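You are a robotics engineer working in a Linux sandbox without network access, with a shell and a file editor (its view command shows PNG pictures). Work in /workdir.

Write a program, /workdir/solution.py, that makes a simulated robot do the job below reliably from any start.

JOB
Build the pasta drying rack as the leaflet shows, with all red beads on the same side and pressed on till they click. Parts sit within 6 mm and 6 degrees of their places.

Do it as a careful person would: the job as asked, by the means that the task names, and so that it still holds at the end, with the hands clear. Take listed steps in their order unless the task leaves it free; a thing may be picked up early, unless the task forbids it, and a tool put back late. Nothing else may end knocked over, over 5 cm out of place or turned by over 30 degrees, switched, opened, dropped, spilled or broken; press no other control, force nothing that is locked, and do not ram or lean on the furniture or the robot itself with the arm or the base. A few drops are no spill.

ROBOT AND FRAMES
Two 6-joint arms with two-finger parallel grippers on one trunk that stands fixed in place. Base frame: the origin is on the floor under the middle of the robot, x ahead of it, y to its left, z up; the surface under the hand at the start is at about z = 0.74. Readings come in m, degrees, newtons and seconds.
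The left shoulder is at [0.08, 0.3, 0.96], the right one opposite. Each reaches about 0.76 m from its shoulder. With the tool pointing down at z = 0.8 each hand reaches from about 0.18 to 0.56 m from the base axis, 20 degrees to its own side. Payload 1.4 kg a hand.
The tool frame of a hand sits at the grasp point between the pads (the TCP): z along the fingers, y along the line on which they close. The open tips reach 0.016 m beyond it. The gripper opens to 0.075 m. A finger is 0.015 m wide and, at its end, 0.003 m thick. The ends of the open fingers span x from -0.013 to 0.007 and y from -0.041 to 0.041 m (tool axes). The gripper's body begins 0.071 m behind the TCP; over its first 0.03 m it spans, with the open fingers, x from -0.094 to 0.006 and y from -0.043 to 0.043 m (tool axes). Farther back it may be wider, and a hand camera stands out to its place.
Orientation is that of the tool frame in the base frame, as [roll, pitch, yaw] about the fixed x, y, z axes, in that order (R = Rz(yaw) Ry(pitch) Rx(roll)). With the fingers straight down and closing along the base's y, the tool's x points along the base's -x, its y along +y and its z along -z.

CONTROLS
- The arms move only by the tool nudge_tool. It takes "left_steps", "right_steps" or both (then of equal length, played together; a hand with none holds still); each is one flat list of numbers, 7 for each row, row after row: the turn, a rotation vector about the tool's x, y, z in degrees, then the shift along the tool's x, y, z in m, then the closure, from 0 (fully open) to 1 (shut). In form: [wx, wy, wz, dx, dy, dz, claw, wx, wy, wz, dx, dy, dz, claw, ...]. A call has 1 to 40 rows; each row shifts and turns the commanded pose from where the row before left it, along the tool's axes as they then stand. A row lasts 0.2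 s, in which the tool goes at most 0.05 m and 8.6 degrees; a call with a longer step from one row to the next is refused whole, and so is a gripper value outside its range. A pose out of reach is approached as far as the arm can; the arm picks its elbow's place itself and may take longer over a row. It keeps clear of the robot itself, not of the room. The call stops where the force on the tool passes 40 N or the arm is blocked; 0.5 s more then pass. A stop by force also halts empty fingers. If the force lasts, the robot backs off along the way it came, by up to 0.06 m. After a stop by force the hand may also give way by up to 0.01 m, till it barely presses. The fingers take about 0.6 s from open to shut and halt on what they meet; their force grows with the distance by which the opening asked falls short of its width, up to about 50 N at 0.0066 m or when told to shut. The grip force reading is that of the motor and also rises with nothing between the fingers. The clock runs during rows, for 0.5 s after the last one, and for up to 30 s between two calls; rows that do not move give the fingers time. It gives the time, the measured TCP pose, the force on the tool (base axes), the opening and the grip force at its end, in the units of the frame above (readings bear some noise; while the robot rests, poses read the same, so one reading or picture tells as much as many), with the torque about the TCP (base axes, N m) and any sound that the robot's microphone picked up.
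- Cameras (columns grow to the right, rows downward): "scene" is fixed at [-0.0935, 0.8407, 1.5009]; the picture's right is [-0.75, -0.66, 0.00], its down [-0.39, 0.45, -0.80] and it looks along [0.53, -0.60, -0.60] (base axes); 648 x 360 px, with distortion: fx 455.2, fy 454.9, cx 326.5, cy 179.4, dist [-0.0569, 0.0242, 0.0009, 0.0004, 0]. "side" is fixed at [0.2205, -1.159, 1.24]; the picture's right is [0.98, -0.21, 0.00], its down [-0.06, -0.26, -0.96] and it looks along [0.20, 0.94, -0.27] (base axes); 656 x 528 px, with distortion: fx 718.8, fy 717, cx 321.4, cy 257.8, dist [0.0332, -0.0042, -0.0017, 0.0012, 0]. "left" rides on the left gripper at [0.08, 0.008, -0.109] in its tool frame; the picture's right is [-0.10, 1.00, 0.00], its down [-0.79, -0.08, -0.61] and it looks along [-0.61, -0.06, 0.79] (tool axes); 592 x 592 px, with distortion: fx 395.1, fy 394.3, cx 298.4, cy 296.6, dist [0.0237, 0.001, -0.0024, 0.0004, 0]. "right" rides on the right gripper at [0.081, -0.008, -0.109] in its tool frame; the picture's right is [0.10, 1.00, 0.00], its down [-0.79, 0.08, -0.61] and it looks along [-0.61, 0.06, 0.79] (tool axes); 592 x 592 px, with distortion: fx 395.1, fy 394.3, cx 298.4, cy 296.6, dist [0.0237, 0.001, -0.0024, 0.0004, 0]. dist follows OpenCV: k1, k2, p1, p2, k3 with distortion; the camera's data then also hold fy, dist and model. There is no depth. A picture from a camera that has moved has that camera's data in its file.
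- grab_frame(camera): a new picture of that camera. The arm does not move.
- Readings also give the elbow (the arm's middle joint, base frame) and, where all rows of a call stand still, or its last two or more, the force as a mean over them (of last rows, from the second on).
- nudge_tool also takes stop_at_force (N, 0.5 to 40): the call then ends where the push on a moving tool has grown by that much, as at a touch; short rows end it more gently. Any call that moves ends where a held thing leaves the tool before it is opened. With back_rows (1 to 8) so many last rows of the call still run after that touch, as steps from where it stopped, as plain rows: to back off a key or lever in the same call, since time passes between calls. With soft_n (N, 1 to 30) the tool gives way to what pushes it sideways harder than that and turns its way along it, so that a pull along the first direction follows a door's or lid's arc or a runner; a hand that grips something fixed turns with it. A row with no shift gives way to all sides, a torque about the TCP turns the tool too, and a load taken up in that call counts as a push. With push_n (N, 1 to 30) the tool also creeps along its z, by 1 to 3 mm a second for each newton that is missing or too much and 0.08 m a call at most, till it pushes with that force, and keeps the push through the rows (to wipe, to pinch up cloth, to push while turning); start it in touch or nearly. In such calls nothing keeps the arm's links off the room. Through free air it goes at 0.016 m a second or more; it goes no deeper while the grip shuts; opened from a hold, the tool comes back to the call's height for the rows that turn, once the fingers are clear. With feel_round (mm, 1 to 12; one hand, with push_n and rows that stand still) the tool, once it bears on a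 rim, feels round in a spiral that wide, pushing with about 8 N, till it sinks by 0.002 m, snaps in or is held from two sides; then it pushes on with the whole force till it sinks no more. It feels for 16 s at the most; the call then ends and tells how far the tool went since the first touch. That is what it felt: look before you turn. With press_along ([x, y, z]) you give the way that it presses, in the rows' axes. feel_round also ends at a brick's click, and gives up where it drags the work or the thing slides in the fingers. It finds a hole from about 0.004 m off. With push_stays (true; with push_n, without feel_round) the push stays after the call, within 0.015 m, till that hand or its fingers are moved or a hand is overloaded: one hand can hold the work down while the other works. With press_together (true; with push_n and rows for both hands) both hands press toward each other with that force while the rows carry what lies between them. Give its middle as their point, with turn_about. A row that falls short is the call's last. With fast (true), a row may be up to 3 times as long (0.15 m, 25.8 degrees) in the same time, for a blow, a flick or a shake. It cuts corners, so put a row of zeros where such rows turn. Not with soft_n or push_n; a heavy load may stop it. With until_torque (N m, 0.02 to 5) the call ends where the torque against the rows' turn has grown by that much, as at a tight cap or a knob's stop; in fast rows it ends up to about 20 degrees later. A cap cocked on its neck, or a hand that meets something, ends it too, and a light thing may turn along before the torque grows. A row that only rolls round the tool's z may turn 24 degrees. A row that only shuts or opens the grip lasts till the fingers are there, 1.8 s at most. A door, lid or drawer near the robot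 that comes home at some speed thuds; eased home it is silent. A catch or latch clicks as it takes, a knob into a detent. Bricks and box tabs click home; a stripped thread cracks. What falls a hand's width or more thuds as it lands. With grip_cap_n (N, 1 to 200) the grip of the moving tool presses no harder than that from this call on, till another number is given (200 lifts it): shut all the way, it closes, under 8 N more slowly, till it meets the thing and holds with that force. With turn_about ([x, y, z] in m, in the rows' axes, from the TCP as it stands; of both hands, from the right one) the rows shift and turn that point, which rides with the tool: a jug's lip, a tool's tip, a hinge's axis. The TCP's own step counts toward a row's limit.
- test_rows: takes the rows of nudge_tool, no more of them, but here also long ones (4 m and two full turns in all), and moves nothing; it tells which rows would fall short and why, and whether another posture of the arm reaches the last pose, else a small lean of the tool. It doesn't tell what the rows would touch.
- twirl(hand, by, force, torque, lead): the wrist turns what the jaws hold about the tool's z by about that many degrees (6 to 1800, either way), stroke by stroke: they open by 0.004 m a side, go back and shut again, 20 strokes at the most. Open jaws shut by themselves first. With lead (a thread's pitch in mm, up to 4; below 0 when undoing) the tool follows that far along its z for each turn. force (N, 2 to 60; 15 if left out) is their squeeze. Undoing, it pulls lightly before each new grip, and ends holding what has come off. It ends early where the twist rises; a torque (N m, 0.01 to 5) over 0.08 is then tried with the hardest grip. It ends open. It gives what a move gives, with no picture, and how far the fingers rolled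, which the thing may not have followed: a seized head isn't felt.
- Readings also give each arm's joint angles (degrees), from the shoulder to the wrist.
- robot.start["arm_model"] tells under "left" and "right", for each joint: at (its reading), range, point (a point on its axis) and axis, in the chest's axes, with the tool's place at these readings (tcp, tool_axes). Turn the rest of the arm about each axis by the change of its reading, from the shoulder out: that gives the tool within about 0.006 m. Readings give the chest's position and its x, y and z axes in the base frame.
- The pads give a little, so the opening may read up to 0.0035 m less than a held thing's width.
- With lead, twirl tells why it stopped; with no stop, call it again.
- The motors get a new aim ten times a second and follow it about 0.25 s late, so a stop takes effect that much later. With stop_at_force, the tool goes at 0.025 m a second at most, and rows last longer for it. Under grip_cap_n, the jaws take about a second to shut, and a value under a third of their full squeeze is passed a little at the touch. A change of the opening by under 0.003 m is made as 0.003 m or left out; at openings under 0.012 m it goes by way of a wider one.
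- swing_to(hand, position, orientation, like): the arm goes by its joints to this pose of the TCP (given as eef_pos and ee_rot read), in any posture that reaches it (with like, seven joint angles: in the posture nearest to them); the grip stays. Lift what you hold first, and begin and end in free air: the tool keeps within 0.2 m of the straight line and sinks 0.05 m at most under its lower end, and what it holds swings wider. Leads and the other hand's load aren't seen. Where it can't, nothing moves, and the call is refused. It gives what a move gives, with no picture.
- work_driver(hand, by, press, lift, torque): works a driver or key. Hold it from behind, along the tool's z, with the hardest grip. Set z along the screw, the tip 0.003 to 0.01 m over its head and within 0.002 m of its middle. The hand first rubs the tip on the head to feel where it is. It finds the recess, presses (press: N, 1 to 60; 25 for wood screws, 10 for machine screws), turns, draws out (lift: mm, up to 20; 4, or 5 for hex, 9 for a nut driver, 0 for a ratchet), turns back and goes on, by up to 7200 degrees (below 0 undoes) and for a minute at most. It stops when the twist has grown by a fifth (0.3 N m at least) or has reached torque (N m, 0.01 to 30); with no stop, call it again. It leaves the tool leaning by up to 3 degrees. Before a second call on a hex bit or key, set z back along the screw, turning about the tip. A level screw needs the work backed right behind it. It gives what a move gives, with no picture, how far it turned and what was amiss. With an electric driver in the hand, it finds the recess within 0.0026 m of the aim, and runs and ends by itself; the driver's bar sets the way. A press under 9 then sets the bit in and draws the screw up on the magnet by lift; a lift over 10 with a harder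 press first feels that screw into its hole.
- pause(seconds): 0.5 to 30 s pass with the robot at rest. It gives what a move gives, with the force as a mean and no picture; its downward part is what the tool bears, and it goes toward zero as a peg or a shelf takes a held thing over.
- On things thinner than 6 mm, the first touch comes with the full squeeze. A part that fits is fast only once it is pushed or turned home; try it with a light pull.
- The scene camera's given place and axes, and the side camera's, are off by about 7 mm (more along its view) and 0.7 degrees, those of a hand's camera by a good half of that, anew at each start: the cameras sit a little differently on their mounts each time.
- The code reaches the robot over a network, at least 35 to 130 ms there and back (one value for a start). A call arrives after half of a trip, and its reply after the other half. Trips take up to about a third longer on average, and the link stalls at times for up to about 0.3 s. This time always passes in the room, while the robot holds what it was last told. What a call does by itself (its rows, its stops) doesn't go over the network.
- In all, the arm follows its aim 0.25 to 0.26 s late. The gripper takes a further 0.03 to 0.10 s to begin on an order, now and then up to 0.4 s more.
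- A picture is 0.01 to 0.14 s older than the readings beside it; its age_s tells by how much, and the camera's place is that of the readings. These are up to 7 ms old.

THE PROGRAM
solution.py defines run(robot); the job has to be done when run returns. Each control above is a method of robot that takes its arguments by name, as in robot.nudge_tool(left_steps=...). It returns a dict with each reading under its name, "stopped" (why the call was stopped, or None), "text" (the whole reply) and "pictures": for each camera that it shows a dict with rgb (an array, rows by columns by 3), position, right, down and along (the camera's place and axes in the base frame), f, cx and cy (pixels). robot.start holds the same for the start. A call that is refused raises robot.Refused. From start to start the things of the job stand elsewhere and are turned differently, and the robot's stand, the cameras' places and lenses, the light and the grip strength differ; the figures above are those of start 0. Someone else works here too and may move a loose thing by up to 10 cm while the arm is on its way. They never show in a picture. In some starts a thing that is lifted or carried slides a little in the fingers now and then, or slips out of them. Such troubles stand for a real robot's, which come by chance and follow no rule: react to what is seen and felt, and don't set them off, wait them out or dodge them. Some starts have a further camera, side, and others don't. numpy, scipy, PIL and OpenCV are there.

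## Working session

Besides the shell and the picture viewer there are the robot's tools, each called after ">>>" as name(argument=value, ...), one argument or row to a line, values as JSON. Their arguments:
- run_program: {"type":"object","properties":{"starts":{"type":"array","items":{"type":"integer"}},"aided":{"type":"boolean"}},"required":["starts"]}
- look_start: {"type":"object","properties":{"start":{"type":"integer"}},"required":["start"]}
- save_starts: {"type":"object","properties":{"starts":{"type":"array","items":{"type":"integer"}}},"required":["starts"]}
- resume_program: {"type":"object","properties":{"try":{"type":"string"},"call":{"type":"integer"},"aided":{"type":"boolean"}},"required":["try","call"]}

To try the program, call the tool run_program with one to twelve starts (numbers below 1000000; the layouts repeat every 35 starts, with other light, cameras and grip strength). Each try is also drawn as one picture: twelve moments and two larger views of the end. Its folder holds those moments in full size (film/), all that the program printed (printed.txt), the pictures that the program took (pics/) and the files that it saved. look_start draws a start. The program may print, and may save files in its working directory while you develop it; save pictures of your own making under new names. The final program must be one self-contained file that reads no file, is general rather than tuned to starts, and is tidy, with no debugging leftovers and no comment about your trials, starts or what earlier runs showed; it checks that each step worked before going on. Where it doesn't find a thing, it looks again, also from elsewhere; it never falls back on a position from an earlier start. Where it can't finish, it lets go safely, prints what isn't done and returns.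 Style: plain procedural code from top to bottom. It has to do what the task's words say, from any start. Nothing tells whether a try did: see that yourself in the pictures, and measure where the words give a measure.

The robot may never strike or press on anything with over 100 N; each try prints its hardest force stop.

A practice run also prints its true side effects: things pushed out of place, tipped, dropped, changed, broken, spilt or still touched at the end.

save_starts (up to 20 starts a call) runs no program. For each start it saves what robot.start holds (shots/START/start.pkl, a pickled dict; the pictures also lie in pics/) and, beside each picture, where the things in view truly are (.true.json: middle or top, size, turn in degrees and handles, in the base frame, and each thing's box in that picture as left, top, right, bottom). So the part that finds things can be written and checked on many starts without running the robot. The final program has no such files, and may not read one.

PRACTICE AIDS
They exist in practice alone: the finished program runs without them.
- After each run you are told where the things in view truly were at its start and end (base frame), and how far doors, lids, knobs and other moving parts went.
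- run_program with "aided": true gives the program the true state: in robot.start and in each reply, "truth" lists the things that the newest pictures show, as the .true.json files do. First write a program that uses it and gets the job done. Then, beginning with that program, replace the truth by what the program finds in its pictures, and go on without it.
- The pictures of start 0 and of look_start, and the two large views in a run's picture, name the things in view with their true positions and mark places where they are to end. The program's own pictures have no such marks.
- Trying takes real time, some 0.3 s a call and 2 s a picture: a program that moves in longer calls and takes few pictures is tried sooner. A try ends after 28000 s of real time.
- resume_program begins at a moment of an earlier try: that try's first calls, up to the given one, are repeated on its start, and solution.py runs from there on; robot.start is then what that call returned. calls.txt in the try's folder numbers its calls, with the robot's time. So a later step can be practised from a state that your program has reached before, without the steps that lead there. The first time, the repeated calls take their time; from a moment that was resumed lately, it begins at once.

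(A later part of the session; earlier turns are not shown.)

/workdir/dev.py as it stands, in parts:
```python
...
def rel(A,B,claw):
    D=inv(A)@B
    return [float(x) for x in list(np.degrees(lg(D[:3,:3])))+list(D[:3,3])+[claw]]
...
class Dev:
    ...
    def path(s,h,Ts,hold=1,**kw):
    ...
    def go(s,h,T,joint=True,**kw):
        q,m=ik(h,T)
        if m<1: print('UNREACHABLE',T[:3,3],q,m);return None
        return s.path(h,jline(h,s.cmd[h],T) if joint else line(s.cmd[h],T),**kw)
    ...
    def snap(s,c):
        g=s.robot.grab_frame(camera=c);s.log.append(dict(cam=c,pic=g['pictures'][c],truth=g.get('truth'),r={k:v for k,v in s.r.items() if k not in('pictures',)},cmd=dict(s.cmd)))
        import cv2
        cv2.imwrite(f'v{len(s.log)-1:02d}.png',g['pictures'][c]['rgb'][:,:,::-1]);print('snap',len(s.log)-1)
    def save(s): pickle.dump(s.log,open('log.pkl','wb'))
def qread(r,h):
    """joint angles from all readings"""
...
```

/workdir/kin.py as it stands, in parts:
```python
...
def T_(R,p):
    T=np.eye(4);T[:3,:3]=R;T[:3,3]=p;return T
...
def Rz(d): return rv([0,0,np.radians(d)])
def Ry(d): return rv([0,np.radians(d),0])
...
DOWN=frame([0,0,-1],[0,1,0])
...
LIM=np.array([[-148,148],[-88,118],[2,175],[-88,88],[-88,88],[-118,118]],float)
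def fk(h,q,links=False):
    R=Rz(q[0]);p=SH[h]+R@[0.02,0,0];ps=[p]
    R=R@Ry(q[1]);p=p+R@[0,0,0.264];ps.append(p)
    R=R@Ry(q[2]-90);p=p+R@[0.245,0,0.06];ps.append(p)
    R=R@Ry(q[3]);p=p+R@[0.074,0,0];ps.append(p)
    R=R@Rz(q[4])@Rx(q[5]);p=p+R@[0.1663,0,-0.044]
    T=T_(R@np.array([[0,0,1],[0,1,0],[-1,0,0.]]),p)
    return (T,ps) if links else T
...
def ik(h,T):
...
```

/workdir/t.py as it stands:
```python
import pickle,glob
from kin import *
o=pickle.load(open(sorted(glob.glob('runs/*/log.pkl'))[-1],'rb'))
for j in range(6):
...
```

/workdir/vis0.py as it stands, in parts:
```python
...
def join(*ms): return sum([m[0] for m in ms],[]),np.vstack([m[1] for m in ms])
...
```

>>> run_program(
  starts=[2],
  aided=true,
)

```text
start 2: the program crashed; ended at 212 s after 224 calls; force stops 0; side effects: none; picture: runs/009_start2/film.png
truly, at the start (base frame, m): pasta rack foot middle [0.584, 0.116, 0.766], turned -105.0 degrees; flour tray middle [0.559, 0.541, 0.749], turned 29.0 degrees; rack upright middle [0.55, 0.377, 0.867], turned -90.0 degrees; rack upright middle [0.55, 0.313, 0.867], turned -90.0 degrees; drying rod middle [0.497, -0.147, 0.763], turned -73.0 degrees; drying rod middle [0.508, -0.186, 0.763], turned -73.0 degrees; drying rod middle [0.52, -0.224, 0.763], turned -73.0 degrees; drying rod middle [0.531, -0.262, 0.763], turned -73.0 degrees; drying rod middle [0.543, -0.301, 0.763], turned -73.0 degrees; drying rod middle [0.555, -0.339, 0.763], turned -73.0 degrees; end bead middle [0.39, 0.213, 0.757], turned 176.0 degrees; end bead middle [0.387, 0.159, 0.757], turned 176.0 degrees; end bead middle [0.384, 0.105, 0.757], turned 176.0 degrees; end bead middle [0.381, 0.052, 0.757], turned 176.0 degrees;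 end bead middle [0.377, -0.002, 0.757], turned 176.0 degrees; end bead middle [0.375, -0.056, 0.757], turned -3.0 degrees
truly, at the end (base frame, m): pasta rack foot middle [0.584, 0.116, 0.766], turned -105.0 degrees; flour tray middle [0.559, 0.541, 0.749], turned 29.0 degrees; rack upright middle [0.55, 0.377, 0.867], turned -90.0 degrees; rack upright middle [0.55, 0.313, 0.867], turned -90.0 degrees; drying rod middle [0.497, -0.147, 0.763], turned -73.0 degrees; drying rod middle [0.508, -0.186, 0.763], turned -73.0 degrees; drying rod middle [0.52, -0.224, 0.763], turned -73.0 degrees; drying rod middle [0.531, -0.262, 0.763], turned -73.0 degrees; drying rod middle [0.543, -0.301, 0.763], turned -73.0 degrees; drying rod middle [0.555, -0.339, 0.763], turned -73.0 degrees; end bead middle [0.39, 0.213, 0.757], turned 176.0 degrees; end bead middle [0.387, 0.159, 0.757], turned 176.0 degrees; end bead middle [0.384, 0.105, 0.757], turned 176.0 degrees; end bead middle [0.381, 0.052, 0.757], turned 176.0 degrees; end bead middle [0.377, -0.002, 0.757], turned 176.0 degrees; end bead middle [0.375, -0.056, 0.757], turned -3.0 degrees
right to [ 0.4 -0.3  1. ] err [ 5.9 -0.5 -3.8] [0.6 0.1 0.4] F [2.9, -0.3, 1.0] 0.0749 None 2.1
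right to [ 0.55 -0.25  0.97] err [ 1.2  0.9 11.1] [-0.5 -0.4 -0.8] F [-0.4, 0.5, 1.5] 0.0749 None 7.7
[ -3.4929  15.6219 106.5984  14.9848  42.4227 -93.3457]
Traceback (most recent call last):
  File "solution.py", line 25, in run
    step([q0,q0+3*e,q0+3*e,q0,q0-2*e,q0-2*e,q0+e,q0+e,q0],('pre',j))
    ~~~~^^^^^^^^^^^^^^^^^^^^^^^^^^^^^^^^^^^^^^^^^^^^^^^^^^^^^^^^^^^^
  File "solution.py", line 16, in step
    r=robot.nudge_tool(right_steps=rows)
Refused: row 1 steps farther than a row can; nothing moved
```

```bash
cd /workdir; python3 t.py
```

```text
ramp 0 -0.21 -0.07 -0.02 0.00 0.14 0.13 0.13 0.15 0.15 0.41 0.50 0.68 0.87 0.99 1.01 1.18 1.24 1.34 1.35 1.53 1.67 1.72 1.79 1.94 2.14 2.16 2.25 2.46 2.53 2.53 2.76
   others rms step [0.078 0.019 0.048 0.058 0.04  0.032]
ramp 1 -1.31 -1.28 -1.15 -0.91 -0.90 -0.87 -0.85 -0.85 -0.69 -0.40 -0.39 -0.38 -0.28 -0.27 -0.01 0.02 0.04 0.05 0.63 0.69 0.72 0.72 0.72 0.73 0.75 0.87 0.94 0.94 1.00 1.57 1.57
   others rms step [0.025 0.151 0.034 0.046 0.029 0.05 ]
ramp 2 -0.44 -0.17 0.29 0.30 0.43 0.44 0.48 0.72 0.80 0.86 0.92 0.92 0.95 1.05 1.27 1.30 1.35 1.35 1.56 2.04 2.08 2.19 2.19 2.20 2.23 2.35 2.36 2.40 2.75 2.90 2.91
   others rms step [0.03  0.017 0.13  0.019 0.024 0.02 ]
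ramp 3 -2.05 -1.88 -0.96 -0.98 -0.99 -0.95 -0.95 -0.55 -0.49 -0.48 -0.47 -0.17 -0.06 -0.05 -0.06 -0.08 0.21 0.23 0.22 0.41 0.42 0.42 0.42 0.43 0.51 0.52 0.53 1.04 1.11 1.11 1.12
   others rms step [0.034 0.018 0.059 0.201 0.01  0.025]
ramp 4 -1.77 -1.30 -1.33 -1.27 -0.89 -0.89 -0.89 -0.89 -0.80 -0.67 -0.41 -0.42 -0.39 0.31 0.28 0.31 0.32 0.32 0.32 0.32 0.37 0.37 0.99 1.08 1.09 1.09 1.09 1.03 1.06 1.41 1.37
   others rms step [0.05  0.034 0.027 0.064 0.195 0.034]
ramp 5 -0.42 0.27 0.38 0.39 0.39 0.86 0.93 0.93 0.94 0.94 1.13 1.43 1.47 1.47 1.46 1.47 1.94 1.94 1.96 1.95 2.05 2.55 2.64 2.64 2.64 2.66 2.64 3.03 3.09 3.09 3.14
   others rms step [0.03  0.014 0.011 0.032 0.018 0.189]
pulse 0 0.64 0.79 0.82 0.92 0.99 1.11 1.24 1.39 1.57 1.91 2.33 2.79 3.11 3.59 4.11 4.52 5.09 5.59 6.09 6.78 7.40 8.09 8.57 9.30 10.21 11.07 11.76 12.48
pulse 1 
pulse 2 
pulse 3 
pulse 4 
pulse 5 
```

```bash
cd /workdir; cat > solution.py <<'E'
import sys
sys.path.insert(0,'/workdir')
from dev import *
def run(robot):
    d=Dev(robot)
    h='right'
    T=T_(Ry(-45)@Rz(90)@Ry(-40)@DOWN,[0.55,-0.25,0.97])
    d.go(h,T_(Ry(-20)@DOWN,[0.40,-0.3,1.0]))
    d.go(h,T)
    q0=ik(h,T)[0];print(q0)
    out=[]
    def step(qs,tag):
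        rows=[]
        for q in qs:
            B=fk(h,q);rows+=rel(d.cmd[h],B,0);d.cmd[h]=B
        r=robot.nudge_tool(right_steps=rows)
        qm=qread(r,h)
        out.append((tag,np.array(qs)-q0,qm-q0,r));return qm
    for j in range(6):
        e=np.eye(6)[j]
        d.go(h,T)
        qm=step([q0+2*e,q0+2*e,q0,q0-2*e,q0-2*e,q0+e,q0+e,q0],('pre',j))
        for k,a in enumerate(np.arange(0.6,2.7,0.1)):
          for s in (1,-1):
            c=q0+(qm-q0)*e
            qm=step([c,c+s*a*e,c],('pulse',j))
        pickle.dump(out,open('log.pkl','wb'))
    rng=np.random.default_rng(0)
    db=np.array([.5,1.3,.7,1.5,1.3,.6])
    for k in range(12):
        d.go(h,fk(h,q0+rng.uniform(-4,4,6)))
        q=q0+rng.uniform(-1,1,6);d.go(h,fk(h,q))
        qm=step([q+db*a*(-1)**i for i,a in enumerate(np.linspace(1.5,0.3,12))]+[q],('dither',0))
        print('dither',(qm-q).round(2))
    pickle.dump(out,open('log.pkl','wb'))
E
cat > t.py <<'E'
import pickle,glob
from kin import *
o=pickle.load(open(sorted(glob.glob('runs/*/log.pkl'))[-1],'rb'))
for j in range(6):
    idx=[i for i,a in enumerate(o) if a[0]==('pulse',j)]
    dq=np.array([o[i][2][j]-o[i-1][2][j] for i in idx])
    print(j,'amp',' '.join('%5.2f'%x for x in np.arange(0.6,2.7,0.1)))
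    print('   + ',' '.join('%5.2f'%x for x in dq[0::2]));print('   - ',' '.join('%5.2f'%x for x in dq[1::2]))
E
```

```text
(no output)
```

>>> run_program(
  starts=[2],
  aided=true,
)

```text
start 2: the program crashed; ended at 354 s after 269 calls; force stops 0; side effects: none; picture: runs/010_start2/film.png
truly, at the start (base frame, m): pasta rack foot middle [0.584, 0.116, 0.766], turned -105.0 degrees; flour tray middle [0.559, 0.541, 0.749], turned 29.0 degrees; rack upright middle [0.55, 0.377, 0.867], turned -90.0 degrees; rack upright middle [0.55, 0.313, 0.867], turned -90.0 degrees; drying rod middle [0.497, -0.147, 0.763], turned -73.0 degrees; drying rod middle [0.508, -0.186, 0.763], turned -73.0 degrees; drying rod middle [0.52, -0.224, 0.763], turned -73.0 degrees; drying rod middle [0.531, -0.262, 0.763], turned -73.0 degrees; drying rod middle [0.543, -0.301, 0.763], turned -73.0 degrees; drying rod middle [0.555, -0.339, 0.763], turned -73.0 degrees; end bead middle [0.39, 0.213, 0.757], turned 176.0 degrees; end bead middle [0.387, 0.159, 0.757], turned 176.0 degrees; end bead middle [0.384, 0.105, 0.757], turned 176.0 degrees; end bead middle [0.381, 0.052, 0.757], turned 176.0 degrees; end bead middle [0.377, -0.002, 0.757], turned 176.0 degrees; end bead middle [0.375, -0.056, 0.757], turned -3.0 degrees
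truly, at the end (base frame, m): pasta rack foot middle [0.584, 0.116, 0.766], turned -105.0 degrees; flour tray middle [0.559, 0.541, 0.749], turned 29.0 degrees; rack upright middle [0.55, 0.377, 0.867], turned -90.0 degrees; rack upright middle [0.55, 0.313, 0.867], turned -90.0 degrees; drying rod middle [0.497, -0.147, 0.763], turned -73.0 degrees; drying rod middle [0.508, -0.186, 0.763], turned -73.0 degrees; drying rod middle [0.52, -0.224, 0.763], turned -73.0 degrees; drying rod middle [0.531, -0.262, 0.763], turned -73.0 degrees; drying rod middle [0.543, -0.301, 0.763], turned -73.0 degrees; drying rod middle [0.555, -0.339, 0.763], turned -73.0 degrees; end bead middle [0.39, 0.213, 0.757], turned 176.0 degrees; end bead middle [0.387, 0.159, 0.757], turned 176.0 degrees; end bead middle [0.384, 0.105, 0.757], turned 176.0 degrees; end bead middle [0.381, 0.052, 0.757], turned 176.0 degrees; end bead middle [0.377, -0.002, 0.757], turned 176.0 degrees; end bead middle [0.375, -0.056, 0.757], turned -3.0 degrees
right to [ 0.4 -0.3  1. ] err [ 5.9 -0.5 -3.8] [0.6 0.1 0.4] F [2.9, -0.3, 1.0] 0.0749 None 2.1
right to [ 0.55 -0.25  0.97] err [ 0.5  0.9 10.4] [-0.3 -0.3 -0.9] F [-0.7, 0.6, 1.4] 0.0749 None 7.7
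[ -3.4929  15.6219 106.5984  14.9848  42.4227 -93.3457]
right to [ 0.55 -0.25  0.97] err [ 0.7  1.  10.3] [-0.4 -0.6 -0.6] F [-0.5, -0.1, 1.4] 0.0749 None 9.0
right to [ 0.55 -0.25  0.97] err [-0.6  3.3  4.6] [-0.3 -0.3  0.1] F [-1.2, 0.4, 0.6] 0.0749 None 66.3
right to [ 0.55 -0.25  0.97] err [ -0.6  -0.3 -11.8] [-0.1  1.6 -0.2] F [1.7, 0.4, -0.4] 0.0749 None 123.9
right to [ 0.55 -0.25  0.97] err [ -2.1  -0.7 -10.9] [-0.   1.6 -0.2] F [-0.2, 0.0, -0.5] 0.0749 None 180.8
right to [ 0.55 -0.25  0.97] err [-3.6 -0.4 -8.9] [ 0.   1.9 -0.2] F [1.4, -0.9, 0.2] 0.0749 None 238.0
right to [ 0.55 -0.25  0.97] err [-0.7 -2.  -5.3] [-0.5  0.9 -0.6] F [2.0, 0.3, 0.2] 0.0749 None 294.9
right to [ 0.5679 -0.2349  1.0233] err [ -2.5015  -8.7076 -26.3846] [-0.7  3.4 -0.9] F [0.8, -0.3, -1.0] 0.0749 None 352.5
right to [ 0.547  -0.2463  0.9645] err [5.4741 0.9014 9.8565] [ 1.  -1.9  0.3] F [-0.1, -0.2, 1.9] 0.0749 None 353.9
Traceback (most recent call last):
  File "solution.py", line 33, in run
    qm=step([q+db*a*(-1)**i for i,a in enumerate(np.linspace(1.5,0.3,12))]+[q],('dither',0))
  File "solution.py", line 16, in step
    r=robot.nudge_tool(right_steps=rows)
Refused: row 2 steps farther than a row can; nothing moved
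```

```bash
cd /workdir; python3 t.py; grep dither $(ls -d runs/* | tail -1)/printed.txt
```

```text
0 amp  0.60  0.70  0.80  0.90  1.00  1.10  1.20  1.30  1.40  1.50  1.60  1.70  1.80  1.90  2.00  2.10  2.20  2.30  2.40  2.50  2.60
   +   0.10  0.02  0.11  0.08 -0.06  0.05  0.00  0.05  0.16  0.21  0.17  0.53  0.43  0.44  0.40  0.59  0.63  0.43  0.39  0.53  0.63
   -   0.03  0.03 -0.02  0.00  0.00 -0.03  0.04 -0.04 -0.09 -0.22 -0.11 -0.19 -0.26 -0.46 -0.65 -0.51 -0.57 -0.52 -0.75 -0.47 -0.50
1 amp  0.60  0.70  0.80  0.90  1.00  1.10  1.20  1.30  1.40  1.50  1.60  1.70  1.80  1.90  2.00  2.10  2.20  2.30  2.40  2.50  2.60
   +  -0.02  0.01  0.00 -0.00  0.00  0.01 -0.00  0.01  0.01  0.01  0.01  0.03  0.10  0.01  0.10  0.15  0.19  0.34  0.20  0.17  0.34
   -   0.00 -0.00  0.01 -0.01 -0.01 -0.01 -0.01 -0.01 -0.01 -0.03 -0.02 -0.01 -0.01 -0.00 -0.09 -0.01  0.02 -0.00 -0.01 -0.01 -0.04
2 amp  0.60  0.70  0.80  0.90  1.00  1.10  1.20  1.30  1.40  1.50  1.60  1.70  1.80  1.90  2.00  2.10  2.20  2.30  2.40  2.50  2.60
   +  -0.01  0.00  0.07  0.02 -0.01  0.01  0.00 -0.01  0.05  0.04  0.03  0.00 -0.00 -0.07  0.10  0.06  0.24  0.31  0.60  1.17  0.59
   -  -0.03 -0.01 -0.04 -0.05 -0.03 -0.02 -0.02 -0.04 -0.05 -0.06 -0.05 -0.57 -0.02 -0.36 -0.34 -0.09 -0.26 -0.30 -0.00  0.01 -0.12
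3 amp  0.60  0.70  0.80  0.90  1.00  1.10  1.20  1.30  1.40  1.50  1.60  1.70  1.80  1.90  2.00  2.10  2.20  2.30  2.40  2.50  2.60
   +   0.09  0.25  0.09 -0.01 -0.01  0.12  0.07  0.01  0.01  0.63  0.41  0.07  0.31  0.00  0.24  0.61  0.42  0.22  0.92  0.22  0.31
   -  -0.01 -0.03  0.01 -0.00  0.00 -0.10 -0.01 -0.06 -0.26  0.02 -0.08  0.01 -0.40 -0.26 -0.22 -0.21 -0.32 -0.12 -0.42 -0.31 -0.42
4 amp  0.60  0.70  0.80  0.90  1.00  1.10  1.20  1.30  1.40  1.50  1.60  1.70  1.80  1.90  2.00  2.10  2.20  2.30  2.40  2.50  2.60
   +  -0.00  0.07  0.01  0.02  0.01 -0.00 -0.01 -0.01 -0.02  0.11  0.09  0.10  0.20  0.28  0.30  0.29  0.37  0.32  0.36  0.43  0.59
   -  -0.07 -0.05 -0.02 -0.00 -0.01  0.01  0.00  0.02  0.01  0.00 -0.11 -0.18 -0.31 -0.26 -0.41 -0.29 -0.38 -0.25 -0.54 -0.52 -0.51
5 amp  0.60  0.70  0.80  0.90  1.00  1.10  1.20  1.30  1.40  1.50  1.60  1.70  1.80  1.90  2.00  2.10  2.20  2.30  2.40  2.50  2.60
   +  -0.02  0.03  0.01  0.10  0.12  0.08  0.26  0.27  0.21  0.20  0.04  0.05  0.20  0.26  0.41  0.43  0.28  0.39  0.30  0.51  0.48
   -  -0.00 -0.01 -0.01 -0.01  0.01  0.02 -0.16 -0.21 -0.21 -0.22 -0.32 -0.52 -0.61 -0.56 -0.61 -0.71 -0.76 -0.72 -0.79 -0.68 -0.79
    qm=step([q+db*a*(-1)**i for i,a in enumerate(np.linspace(1.5,0.3,12))]+[q],('dither',0))
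```

```bash
cd /workdir; cat > t.py <<'E'
from kin import *
def best(h,Ts): return min(ik(h,T)[1] for T in Ts)
ys=np.arange(0.45,-0.26,-0.05)
for name,z,pits,off in [('C top',(0.968,1.02),(20,30,40,50),0),('C top off40',(0.968,1.02),(30,40,50,60,70),0.04),('A post',(0.82,0.87),(65,70,75),0),('A post85',(0.85,0.90),(85,),0)]:
  for yaw in (0,-20,20):
    print(name,'yaw',yaw,' y=',' '.join('%4d'%(y*100) for y in ys))
    for x in (0.48,0.54,0.6,0.65):
        print('   x',x,'           ',' '.join('%4d'%max(best('left',[T_(Rz(yaw)@Ry(-p)@DOWN,np.array([x,y,zz])-Rz(yaw)@[off,0,0]) for zz in z]) for p in pits) for y in ys))
E
python3 t.py
```

```text
C top yaw 0  y=   45   40   35   30   25   20   15   10    5    0   -4   -9  -14  -19  -24
   x 0.48               61   59   56   55   56   59   61   58   54   48   33   -2  -39  -78 -119
   x 0.54               59   62   63   64   63   62   59   56   51   29    0  -33  -68 -106 -145
   x 0.6               52   57   59   59   59   57   52   35   14  -10  -38  -69 -102 -137 -175
   x 0.65               12   24   31   33   31   24   12   -3  -22  -46  -72 -101 -133 -167 -203
C top yaw -20  y=   45   40   35   30   25   20   15   10    5    0   -4   -9  -14  -19  -24
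   x 0.48               49   54   58   58   57   58   61   64   62   59   54   29   -5  -42  -80
   x 0.54               47   53   57   60   62   63   62   61   58   50   23   -5  -38  -73 -109
   x 0.6               29   46   52   55   57   57   56   45   28    7  -17  -44  -75 -108 -143
   x 0.65               -9    5   17   24   26   23   16    4  -11  -30  -53  -79 -108 -140 -173
C top yaw 20  y=   45   40   35   30   25   20   15   10    5    0   -4   -9  -14  -19  -24
   x 0.48               61   58   57   58   58   54   49   42   34   22  -12  -51  -91 -132 -175
   x 0.54               62   63   62   60   57   53   47   40   21   -9  -42  -79 -117 -157 -198
   x 0.6               56   57   57   55   52   46   29    7  -17  -46  -77 -111 -147 -185 -225
   x 0.65               16   23   26   24   17    5   -9  -29  -53  -80 -109 -142 -176 -212 -250
C top off40 yaw 0  y=   45   40   35   30   25   20   15   10    5    0   -4   -9  -14  -19  -24
   x 0.48               56   51   49   49   49   51   56   58   53   48   43   41   31   -3  -48
   x 0.54               61   63   61   60   61   63   61   60   55   51   48   39   16  -24  -67
   x 0.6               69   66   63   63   63   66   69   64   59   54   46   24  -12  -51  -92
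   x 0.65               71   76   77   76   77   76   71   66   58   54   26   -6  -41  -78 -117
C top off40 yaw -20  y=   45   40   35   30   25   20   15   10    5    0   -4   -9  -14  -19  -24
   x 0.48               46   52   55   51   49   50   52   57   63   61   64   60   57   50   16
   x 0.54               47   53   57   60   62   63   64   64   63   71   69   64   58   29   -9
   x 0.6               48   52   58   63   66   66   68   72   77   74   71   64   31   -3  -40
   x 0.65               50   54   59   64   70   75   76   74   72   75   57   29    0  -34  -69
C top off40 yaw 20  y=   45   40   35   30   25   20   15   10    5    0   -4   -9  -14  -19  -24
   x 0.48               52   50   49   51   55   52   46   39   34   32   20  -12  -60 -109 -158
   x 0.54               64   63   62   60   57   53   47   40   37   29   17  -25  -71 -118 -166
   x 0.6               68   66   66   63   58   52   48   43   33   29   -8  -48  -91 -135 -180
   x 0.65               76   75   70   64   59   54   50   40   32    0  -35  -73 -113 -155 -198
A post yaw 0  y=   45   40   35   30   25   20   15   10    5    0   -4   -9  -14  -19  -24
   x 0.48               36   31   28   26   28   31   36   43   51   47   43   40   38   29  -14
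   x 0.54               44   40   38   37   38   40   44   49   55   51   47   44   36    2  -40
   x 0.6               52   48   46   46   46   48   52   56   59   55   51   44    8  -31  -71
   x 0.65               59   56   54   54   54   56   59   64   60   54   42    9  -25  -62 -101
A post yaw -20  y=   45   40   35   30   25   20   15   10    5    0   -4   -9  -14  -19  -24
   x 0.48               41   38   33   30   29   30   32   35   40   45   51   59   57   54   33
   x 0.54               45   50   46   42   40   39   40   43   47   51   57   63   56   42    1
   x 0.6               48   53   54   50   49   48   49   51   55   59   61   54   41    4  -33
   x 0.65               50   54   59   58   57   56   57   59   62   58   52   36    5  -29  -65
A post yaw 20  y=   45   40   35   30   25   20   15   10    5    0   -4   -9  -14  -19  -24
   x 0.48               32   30   29   30   33   38   41   36   32   29   27   26   -3  -54 -107
   x 0.54               40   39   40   42   46   50   45   40   36   33   30   20  -21  -69 -118
   x 0.6               49   48   49   50   54   53   48   43   39   36   26   -8  -49  -93 -138
   x 0.65               57   56   57   58   59   54   50   45   39   30   -2  -39  -78 -119 -161
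A post85 yaw 0  y=   45   40   35   30   25   20   15   10    5    0   -4   -9  -14  -19  -24
   x 0.48               -1   -6   -9  -10   -9   -6   -1    4   11   18   26   31   28   25    0
   x 0.54                8    4    2    1    2    4    8   12   18   24   31   36   33   15  -27
   x 0.6               17   14   12   12   12   14   17   21   26   32   39   41   20  -19  -59
   x 0.65               25   23   21   20   21   23   25   29   34   40   48   21  -13  -50  -88
A post85 yaw -20  y=   45   40   35   30   25   20   15   10    5    0   -4   -9  -14  -19  -24
   x 0.48               10    3   -2   -6   -7   -7   -5    0    4    9   16   23   31   39   45
   x 0.54               17   12    7    5    3    3    5    8   12   17   23   30   37   47   14
   x 0.6               25   21   17   15   14   14   15   18   21   26   31   38   47   17  -20
   x 0.65               33   29   25   23   22   23   24   26   30   34   40   47   18  -16  -52
A post85 yaw 20  y=   45   40   35   30   25   20   15   10    5    0   -4   -9  -14  -19  -24
   x 0.48               -5   -7   -7   -6   -2    3   10   18   19   15   12    9    7  -26  -83
   x 0.54                5    3    3    5    7   12   17   23   25   21   17   14    2  -42  -89
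   x 0.6               15   14   14   15   17   21   25   31   30   25   22    8  -30  -71 -114
   x 0.65               24   23   22   23   25   29   33   38   33   29   10  -24  -61 -100 -141
```

```bash
cd /workdir; cat > t2.py <<'E'
from kin import *
def best(h,Ts): return min(ik(h,T)[1] for T in Ts)
ys=[0.15,0.1,0.05,0,-0.05]
def rod(xc,yc,yaw,hx,th,phis):
    F=T_(Rz(yaw),[xc,yc,0.968])
    return max((best('right',[F@T_(Ry(-ph)@Rz(90)@Ry(-th)@DOWN,[hx,y,0]) for y in(-.385,-.25,-.125)]),ph) for ph in phis)
def bead(xc,yc,yaw,hx,th,phis):
    F=T_(Rz(yaw),[xc,yc,0.968])
    return max((best('left',[F@T_(Ry(-ph)@Rz(-90)@Ry(-th)@DOWN,[hx,y,0]) for y in(.16,.125)]),ph) for ph in phis)
for name,f,th,phis in[('rod',rod,35,range(0,91,10)),('bead',bead,35,range(0,91,10)),('bead',bead,20,range(0,91,10))]:
  for yaw in(-15,0,15):
    print(name,th,'yaw',yaw,'yc',ys,' (near hole | far hole) margin/roll')
    for x in(0.5,0.55,0.6,0.65):
        print('  ',x,'  '.join('%3d/%2d|%3d/%2d'%(*f(x,y,yaw,-.1,th,phis),*f(x,y,yaw,.1,th,phis)) for y in ys))
E
python3 t2.py
```

```text
rod 35 yaw -15 yc [0.15, 0.1, 0.05, 0, -0.05]  (near hole | far hole) margin/roll
   0.5  41/10| 44/30   39/20| 37/20   30/30| 29/20   15/10| 26/80    3/ 0| 23/80
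   0.55  46/20| 42/40   46/20| 37/40   33/30| 31/30   20/10| 26/80    9/10| 24/80
   0.6  52/20| 38/60   46/20| 36/50   35/20| 32/40   24/50| 27/80   15/60| 25/80
   0.65  53/30| 31/80   46/20| 34/60   37/20| 31/60   27/60| 27/80   22/70| 27/90
rod 35 yaw 0 yc [0.15, 0.1, 0.05, 0, -0.05]  (near hole | far hole) margin/roll
   0.5  29/30| 28/40   19/60| 26/80   10/70| 24/80    3/80| 21/80   -7/90| 18/80
   0.55  29/20| 28/50   21/70| 26/80   15/70| 24/80   14/80| 24/90    4/80| 25/90
   0.6  28/20| 28/70   25/80| 28/90   22/80| 28/90   18/80| 28/90   12/80| 28/90
   0.65  28/30| 18/90   26/80| 28/90   23/80| 28/90   20/80| 28/90   16/80| 28/90
rod 35 yaw 15 yc [0.15, 0.1, 0.05, 0, -0.05]  (near hole | far hole) margin/roll
   0.5  20/80| 28/90   14/80| 28/90    3/80| 27/90    0/90| 21/90   -1/90| 16/90
   0.55  21/80| 28/90   16/80| 28/90    9/80| 28/90    5/90| 23/90    2/90| 18/90
   0.6  21/80| 14/90   17/80| 12/90   13/90|  6/90   11/90| -2/90    6/90|-16/90
   0.65  24/90|-35/90   22/90|-37/90   20/90|-42/90   14/90|-51/90    9/90|-64/90
bead 35 yaw -15 yc [0.15, 0.1, 0.05, 0, -0.05]  (near hole | far hole) margin/roll
   0.5   1/90| 24/90   14/80| 24/90   15/80| 24/90   23/70| 26/80   28/20| 28/40
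   0.55   7/80| 28/90   16/80| 28/90   21/80| 28/90   25/80| 28/90   27/80| 28/90
   0.6  13/90| 28/90   18/80| 28/90   22/80| 28/90   25/80| 28/90   27/80| 28/90
   0.65  19/90| 17/90   18/80| 22/90   22/80| 22/90   24/80| 18/90   26/80| 10/90
bead 35 yaw 0 yc [0.15, 0.1, 0.05, 0, -0.05]  (near hole | far hole) margin/roll
   0.5  13/60| 25/80   23/50| 27/80   34/20| 31/30   44/20| 37/30   53/20| 43/30
   0.55  19/70| 25/80   25/60| 27/80   33/20| 31/40   42/20| 36/40   50/20| 40/40
   0.6  24/80| 28/90   26/70| 28/90   33/20| 30/50   40/20| 34/50   46/20| 35/60
   0.65  25/80| 28/90   27/80| 28/90   32/20| 29/60   39/30| 31/70   44/30| 32/70
bead 35 yaw 15 yc [0.15, 0.1, 0.05, 0, -0.05]  (near hole | far hole) margin/roll
   0.5  38/30| 33/20   47/20| 40/20   48/20| 46/30   51/20| 52/30   56/20| 57/30
   0.55  39/20| 34/30   49/20| 40/30   56/20| 46/30   59/20| 51/30   60/20| 53/40
   0.6  40/20| 34/40   48/20| 39/40   55/30| 44/40   61/30| 48/40   66/30| 48/50
   0.65  40/20| 34/50   48/20| 38/50   53/30| 41/50   59/30| 41/60   64/30| 43/60
bead 20 yaw -15 yc [0.15, 0.1, 0.05, 0, -0.05]  (near hole | far hole) margin/roll
   0.5  13/80| 23/80   17/70| 25/80   21/60| 26/80   28/30| 28/40   35/20| 32/40
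   0.55  19/80| 28/90   22/80| 28/90   23/80| 28/90   27/70| 28/90   32/20| 30/60
   0.6  20/80| 28/90   23/80| 28/90   25/80| 28/90   27/80| 28/90   30/30| 28/70
   0.65  20/80| 28/90   23/80| 28/90   25/80| 28/90   26/80| 28/90   29/30| 19/90
bead 20 yaw 0 yc [0.15, 0.1, 0.05, 0, -0.05]  (near hole | far hole) margin/roll
   0.5  23/50| 27/80   32/30| 30/30   42/30| 36/30   50/30| 41/30   57/30| 44/40
   0.55  24/60| 27/80   32/20| 30/40   40/20| 34/40   47/30| 39/40   53/30| 41/50
   0.6  26/70| 28/90   31/20| 29/50   38/30| 33/50   44/30| 35/60   50/30| 37/60
   0.65  27/80| 28/90   31/30| 29/60   37/30| 31/60   43/30| 32/70   48/30| 31/80
bead 20 yaw 15 yc [0.15, 0.1, 0.05, 0, -0.05]  (near hole | far hole) margin/roll
   0.5  43/30| 38/30   45/30| 44/30   48/30| 50/30   54/30| 53/40   54/40| 58/40
   0.55  46/30| 38/30   53/30| 44/30   57/30| 47/40   56/30| 51/40   61/40| 52/50
   0.6  45/30| 38/40   52/30| 42/40   56/30| 44/50   62/40| 47/50   64/40| 46/60
   0.65  45/30| 36/50   51/30| 38/50   55/40| 40/60   60/40| 43/60   62/40| 40/70
```

```bash
cd /workdir; cat > coll.py <<'E'
from kin import *
def app(T,X): return np.asarray(X)@T[:3,:3].T+T[:3,3]
def hand_balls(w):
    P=[]
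    for z,x0,t in [(.015,-.006,.003),(.007,-.011,.004),(0,-.015,.006),(-.01,-.023,.009),(-.02,-.031,.013),(-.03,-.04,.016),(-.04,-.05,.02),(-.048,-.066,.023),(-.056,-.094,.026),(-.071,-.094,.026)]:
        for x in np.linspace(x0,.006,int((.006-x0)/.013)+2):
            P+=[[x,s*y,z,0] for s in(-1,1) for y in(w/2,w/2+t)]
    P+=[[x,y,z,.012] for x in np.linspace(-.084,-.004,5) for y in np.linspace(-.033,.033,5) for z in(-.079,-.095)]
    P+=[[-.044,0,z,.033] for z in np.arange(-.11,-.21,-.02)]
    P+=[[x,0,-.125,.009] for x in np.arange(0,.08,.015)]+[[.088,0,-.12,.023]]
    return np.array(P)
def arm_balls(h,q):
    T,ps=fk(h,q,True);up=Rz(q[0])@Ry(q[1]+q[2]+q[3]-90)@[0,0,1]
    P=[np.r_[ps[3]+up*.065,.04],np.r_[ps[2],.042]]
    P+=[np.r_[ps[1]+(ps[2]-ps[1])*t,.045] for t in np.linspace(0,.85,7)]
    P+=[np.r_[ps[0]+(ps[1]-ps[0])*t,.05] for t in np.linspace(.2,.85,4)]
    return T,np.array(P)
def balls(h,q,hb):
    T,A=arm_balls(h,q);return np.vstack([np.c_[app(T,hb[:,:3]),hb[:,3]],A])
def clearance(B,boxes,other=None):
    c=(B[:,2]-B[:,3]).min()-0.74
    for T,half in boxes:
        d=abs((B[:,:3]-T[:3,3])@T[:3,:3])-half
        c=min(c,(np.linalg.norm(d.clip(0),axis=1)+d.max(1).clip(None,0)-B[:,3]).min())
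    if other is not None:
        c=min(c,(np.linalg.norm(B[::3,None,:3]-other[None,::3,:3],axis=2)-B[::3,3:]-other[::3,3]).min()-.02)
    return c
def truth_boxes(truth):
    out=[]
    for t in truth:
        n=t['name'];T=T_(Rz(t['yaw']),t['centre']);s=np.array(t['size'])/2
        if n=='drying rod': out.append((T,np.array([.03,.13,.015])))
        elif n=='end bead': out.append((T,np.array([.015,.03,.015])))
        elif n=='rack upright': out+=[(T@T_(np.eye(3),[0,0,.101]),np.array([.012,.118,.014])),(T,np.array([.012,.016,.115])),(T@T_(np.eye(3),[0,0,-.11]),np.array([.035,.05,.02]))]
        else: out.append((T,s))
    return out
E
cat > solution.py <<'E'
import sys
sys.path.insert(0,'/workdir')
from dev import *
from coll import *
def run(robot):
    d=Dev(robot);tr=robot.start['truth'];boxes=truth_boxes(tr)
    foot=[t for t in tr if 'foot' in t['name']][0];c=np.array(foot['centre'])
    boxes.append((T_(np.eye(3),[c[0]+.3,c[1],.85]),np.array([.17,.5,.13])))
    rng=np.random.default_rng(1);hb=hand_balls(.075)
    park={'left':np.array([45,-20,125,50,0,0.]),'right':np.array([-45,-20,125,50,0,0.])}
    def free(h,qa,qb,m=0.03):
        o='left' if h=='right' else 'right';ob=balls(o,ik(o,d.cmd[o])[0],hb)
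        m=min(m,clearance(balls(h,qa,hb),boxes,ob)-.002)
        return all(clearance(balls(h,qa+(qb-qa)*t,hb),boxes,ob)>m for t in np.linspace(0,1,int(abs(qb-qa).max()/4)+2)[1:])
    def travel(h,q):
        qa=ik(h,d.cmd[h])[0]
        if free(h,qa,q): return d.go(h,fk(h,q))
        for k in range(40):
            v=(qa+q)/2+rng.normal(0,20,6)-[0,20,0,0,0,0]
            if (v>LIM[:,0]+10).all() and (v<LIM[:,1]-10).all() and v[2]>25 and free(h,qa,v) and free(h,v,q): d.go(h,fk(h,v));return d.go(h,fk(h,q))
    travel('left',park['left']);travel('right',park['right'])
    for h in ['right','left']:
        n=0
        while n<36:
            q=rng.uniform([-45,-20,35,-30,-65,-105],[45,65,140,80,65,105]);T=fk(h,q)
            C=T@[.08,0,-.109,1];v=T[:3,:3].T@(c-C[:3]);dist=np.linalg.norm(v)
            a=np.degrees(np.arctan2(-v[0],v[2]));b=np.degrees(np.arcsin(v[1]/dist))
            if not(.2<dist<.42 and 12<a<26 and abs(b)<10) or C[2]<.88: continue
            if clearance(balls(h,q,hb),boxes)<.04 or not travel(h,q): continue
            d.snap(h);n+=1
            if n%4==0:
                for k in range(3):
                    d.go(h,fk(h,q+rng.choice([-1,1],6)*[1.5,2,1.5,2.5,2.5,2]*1));d.snap(h)
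        travel(h,park[h])
    d.save()
E
```

```text
(no output)
```

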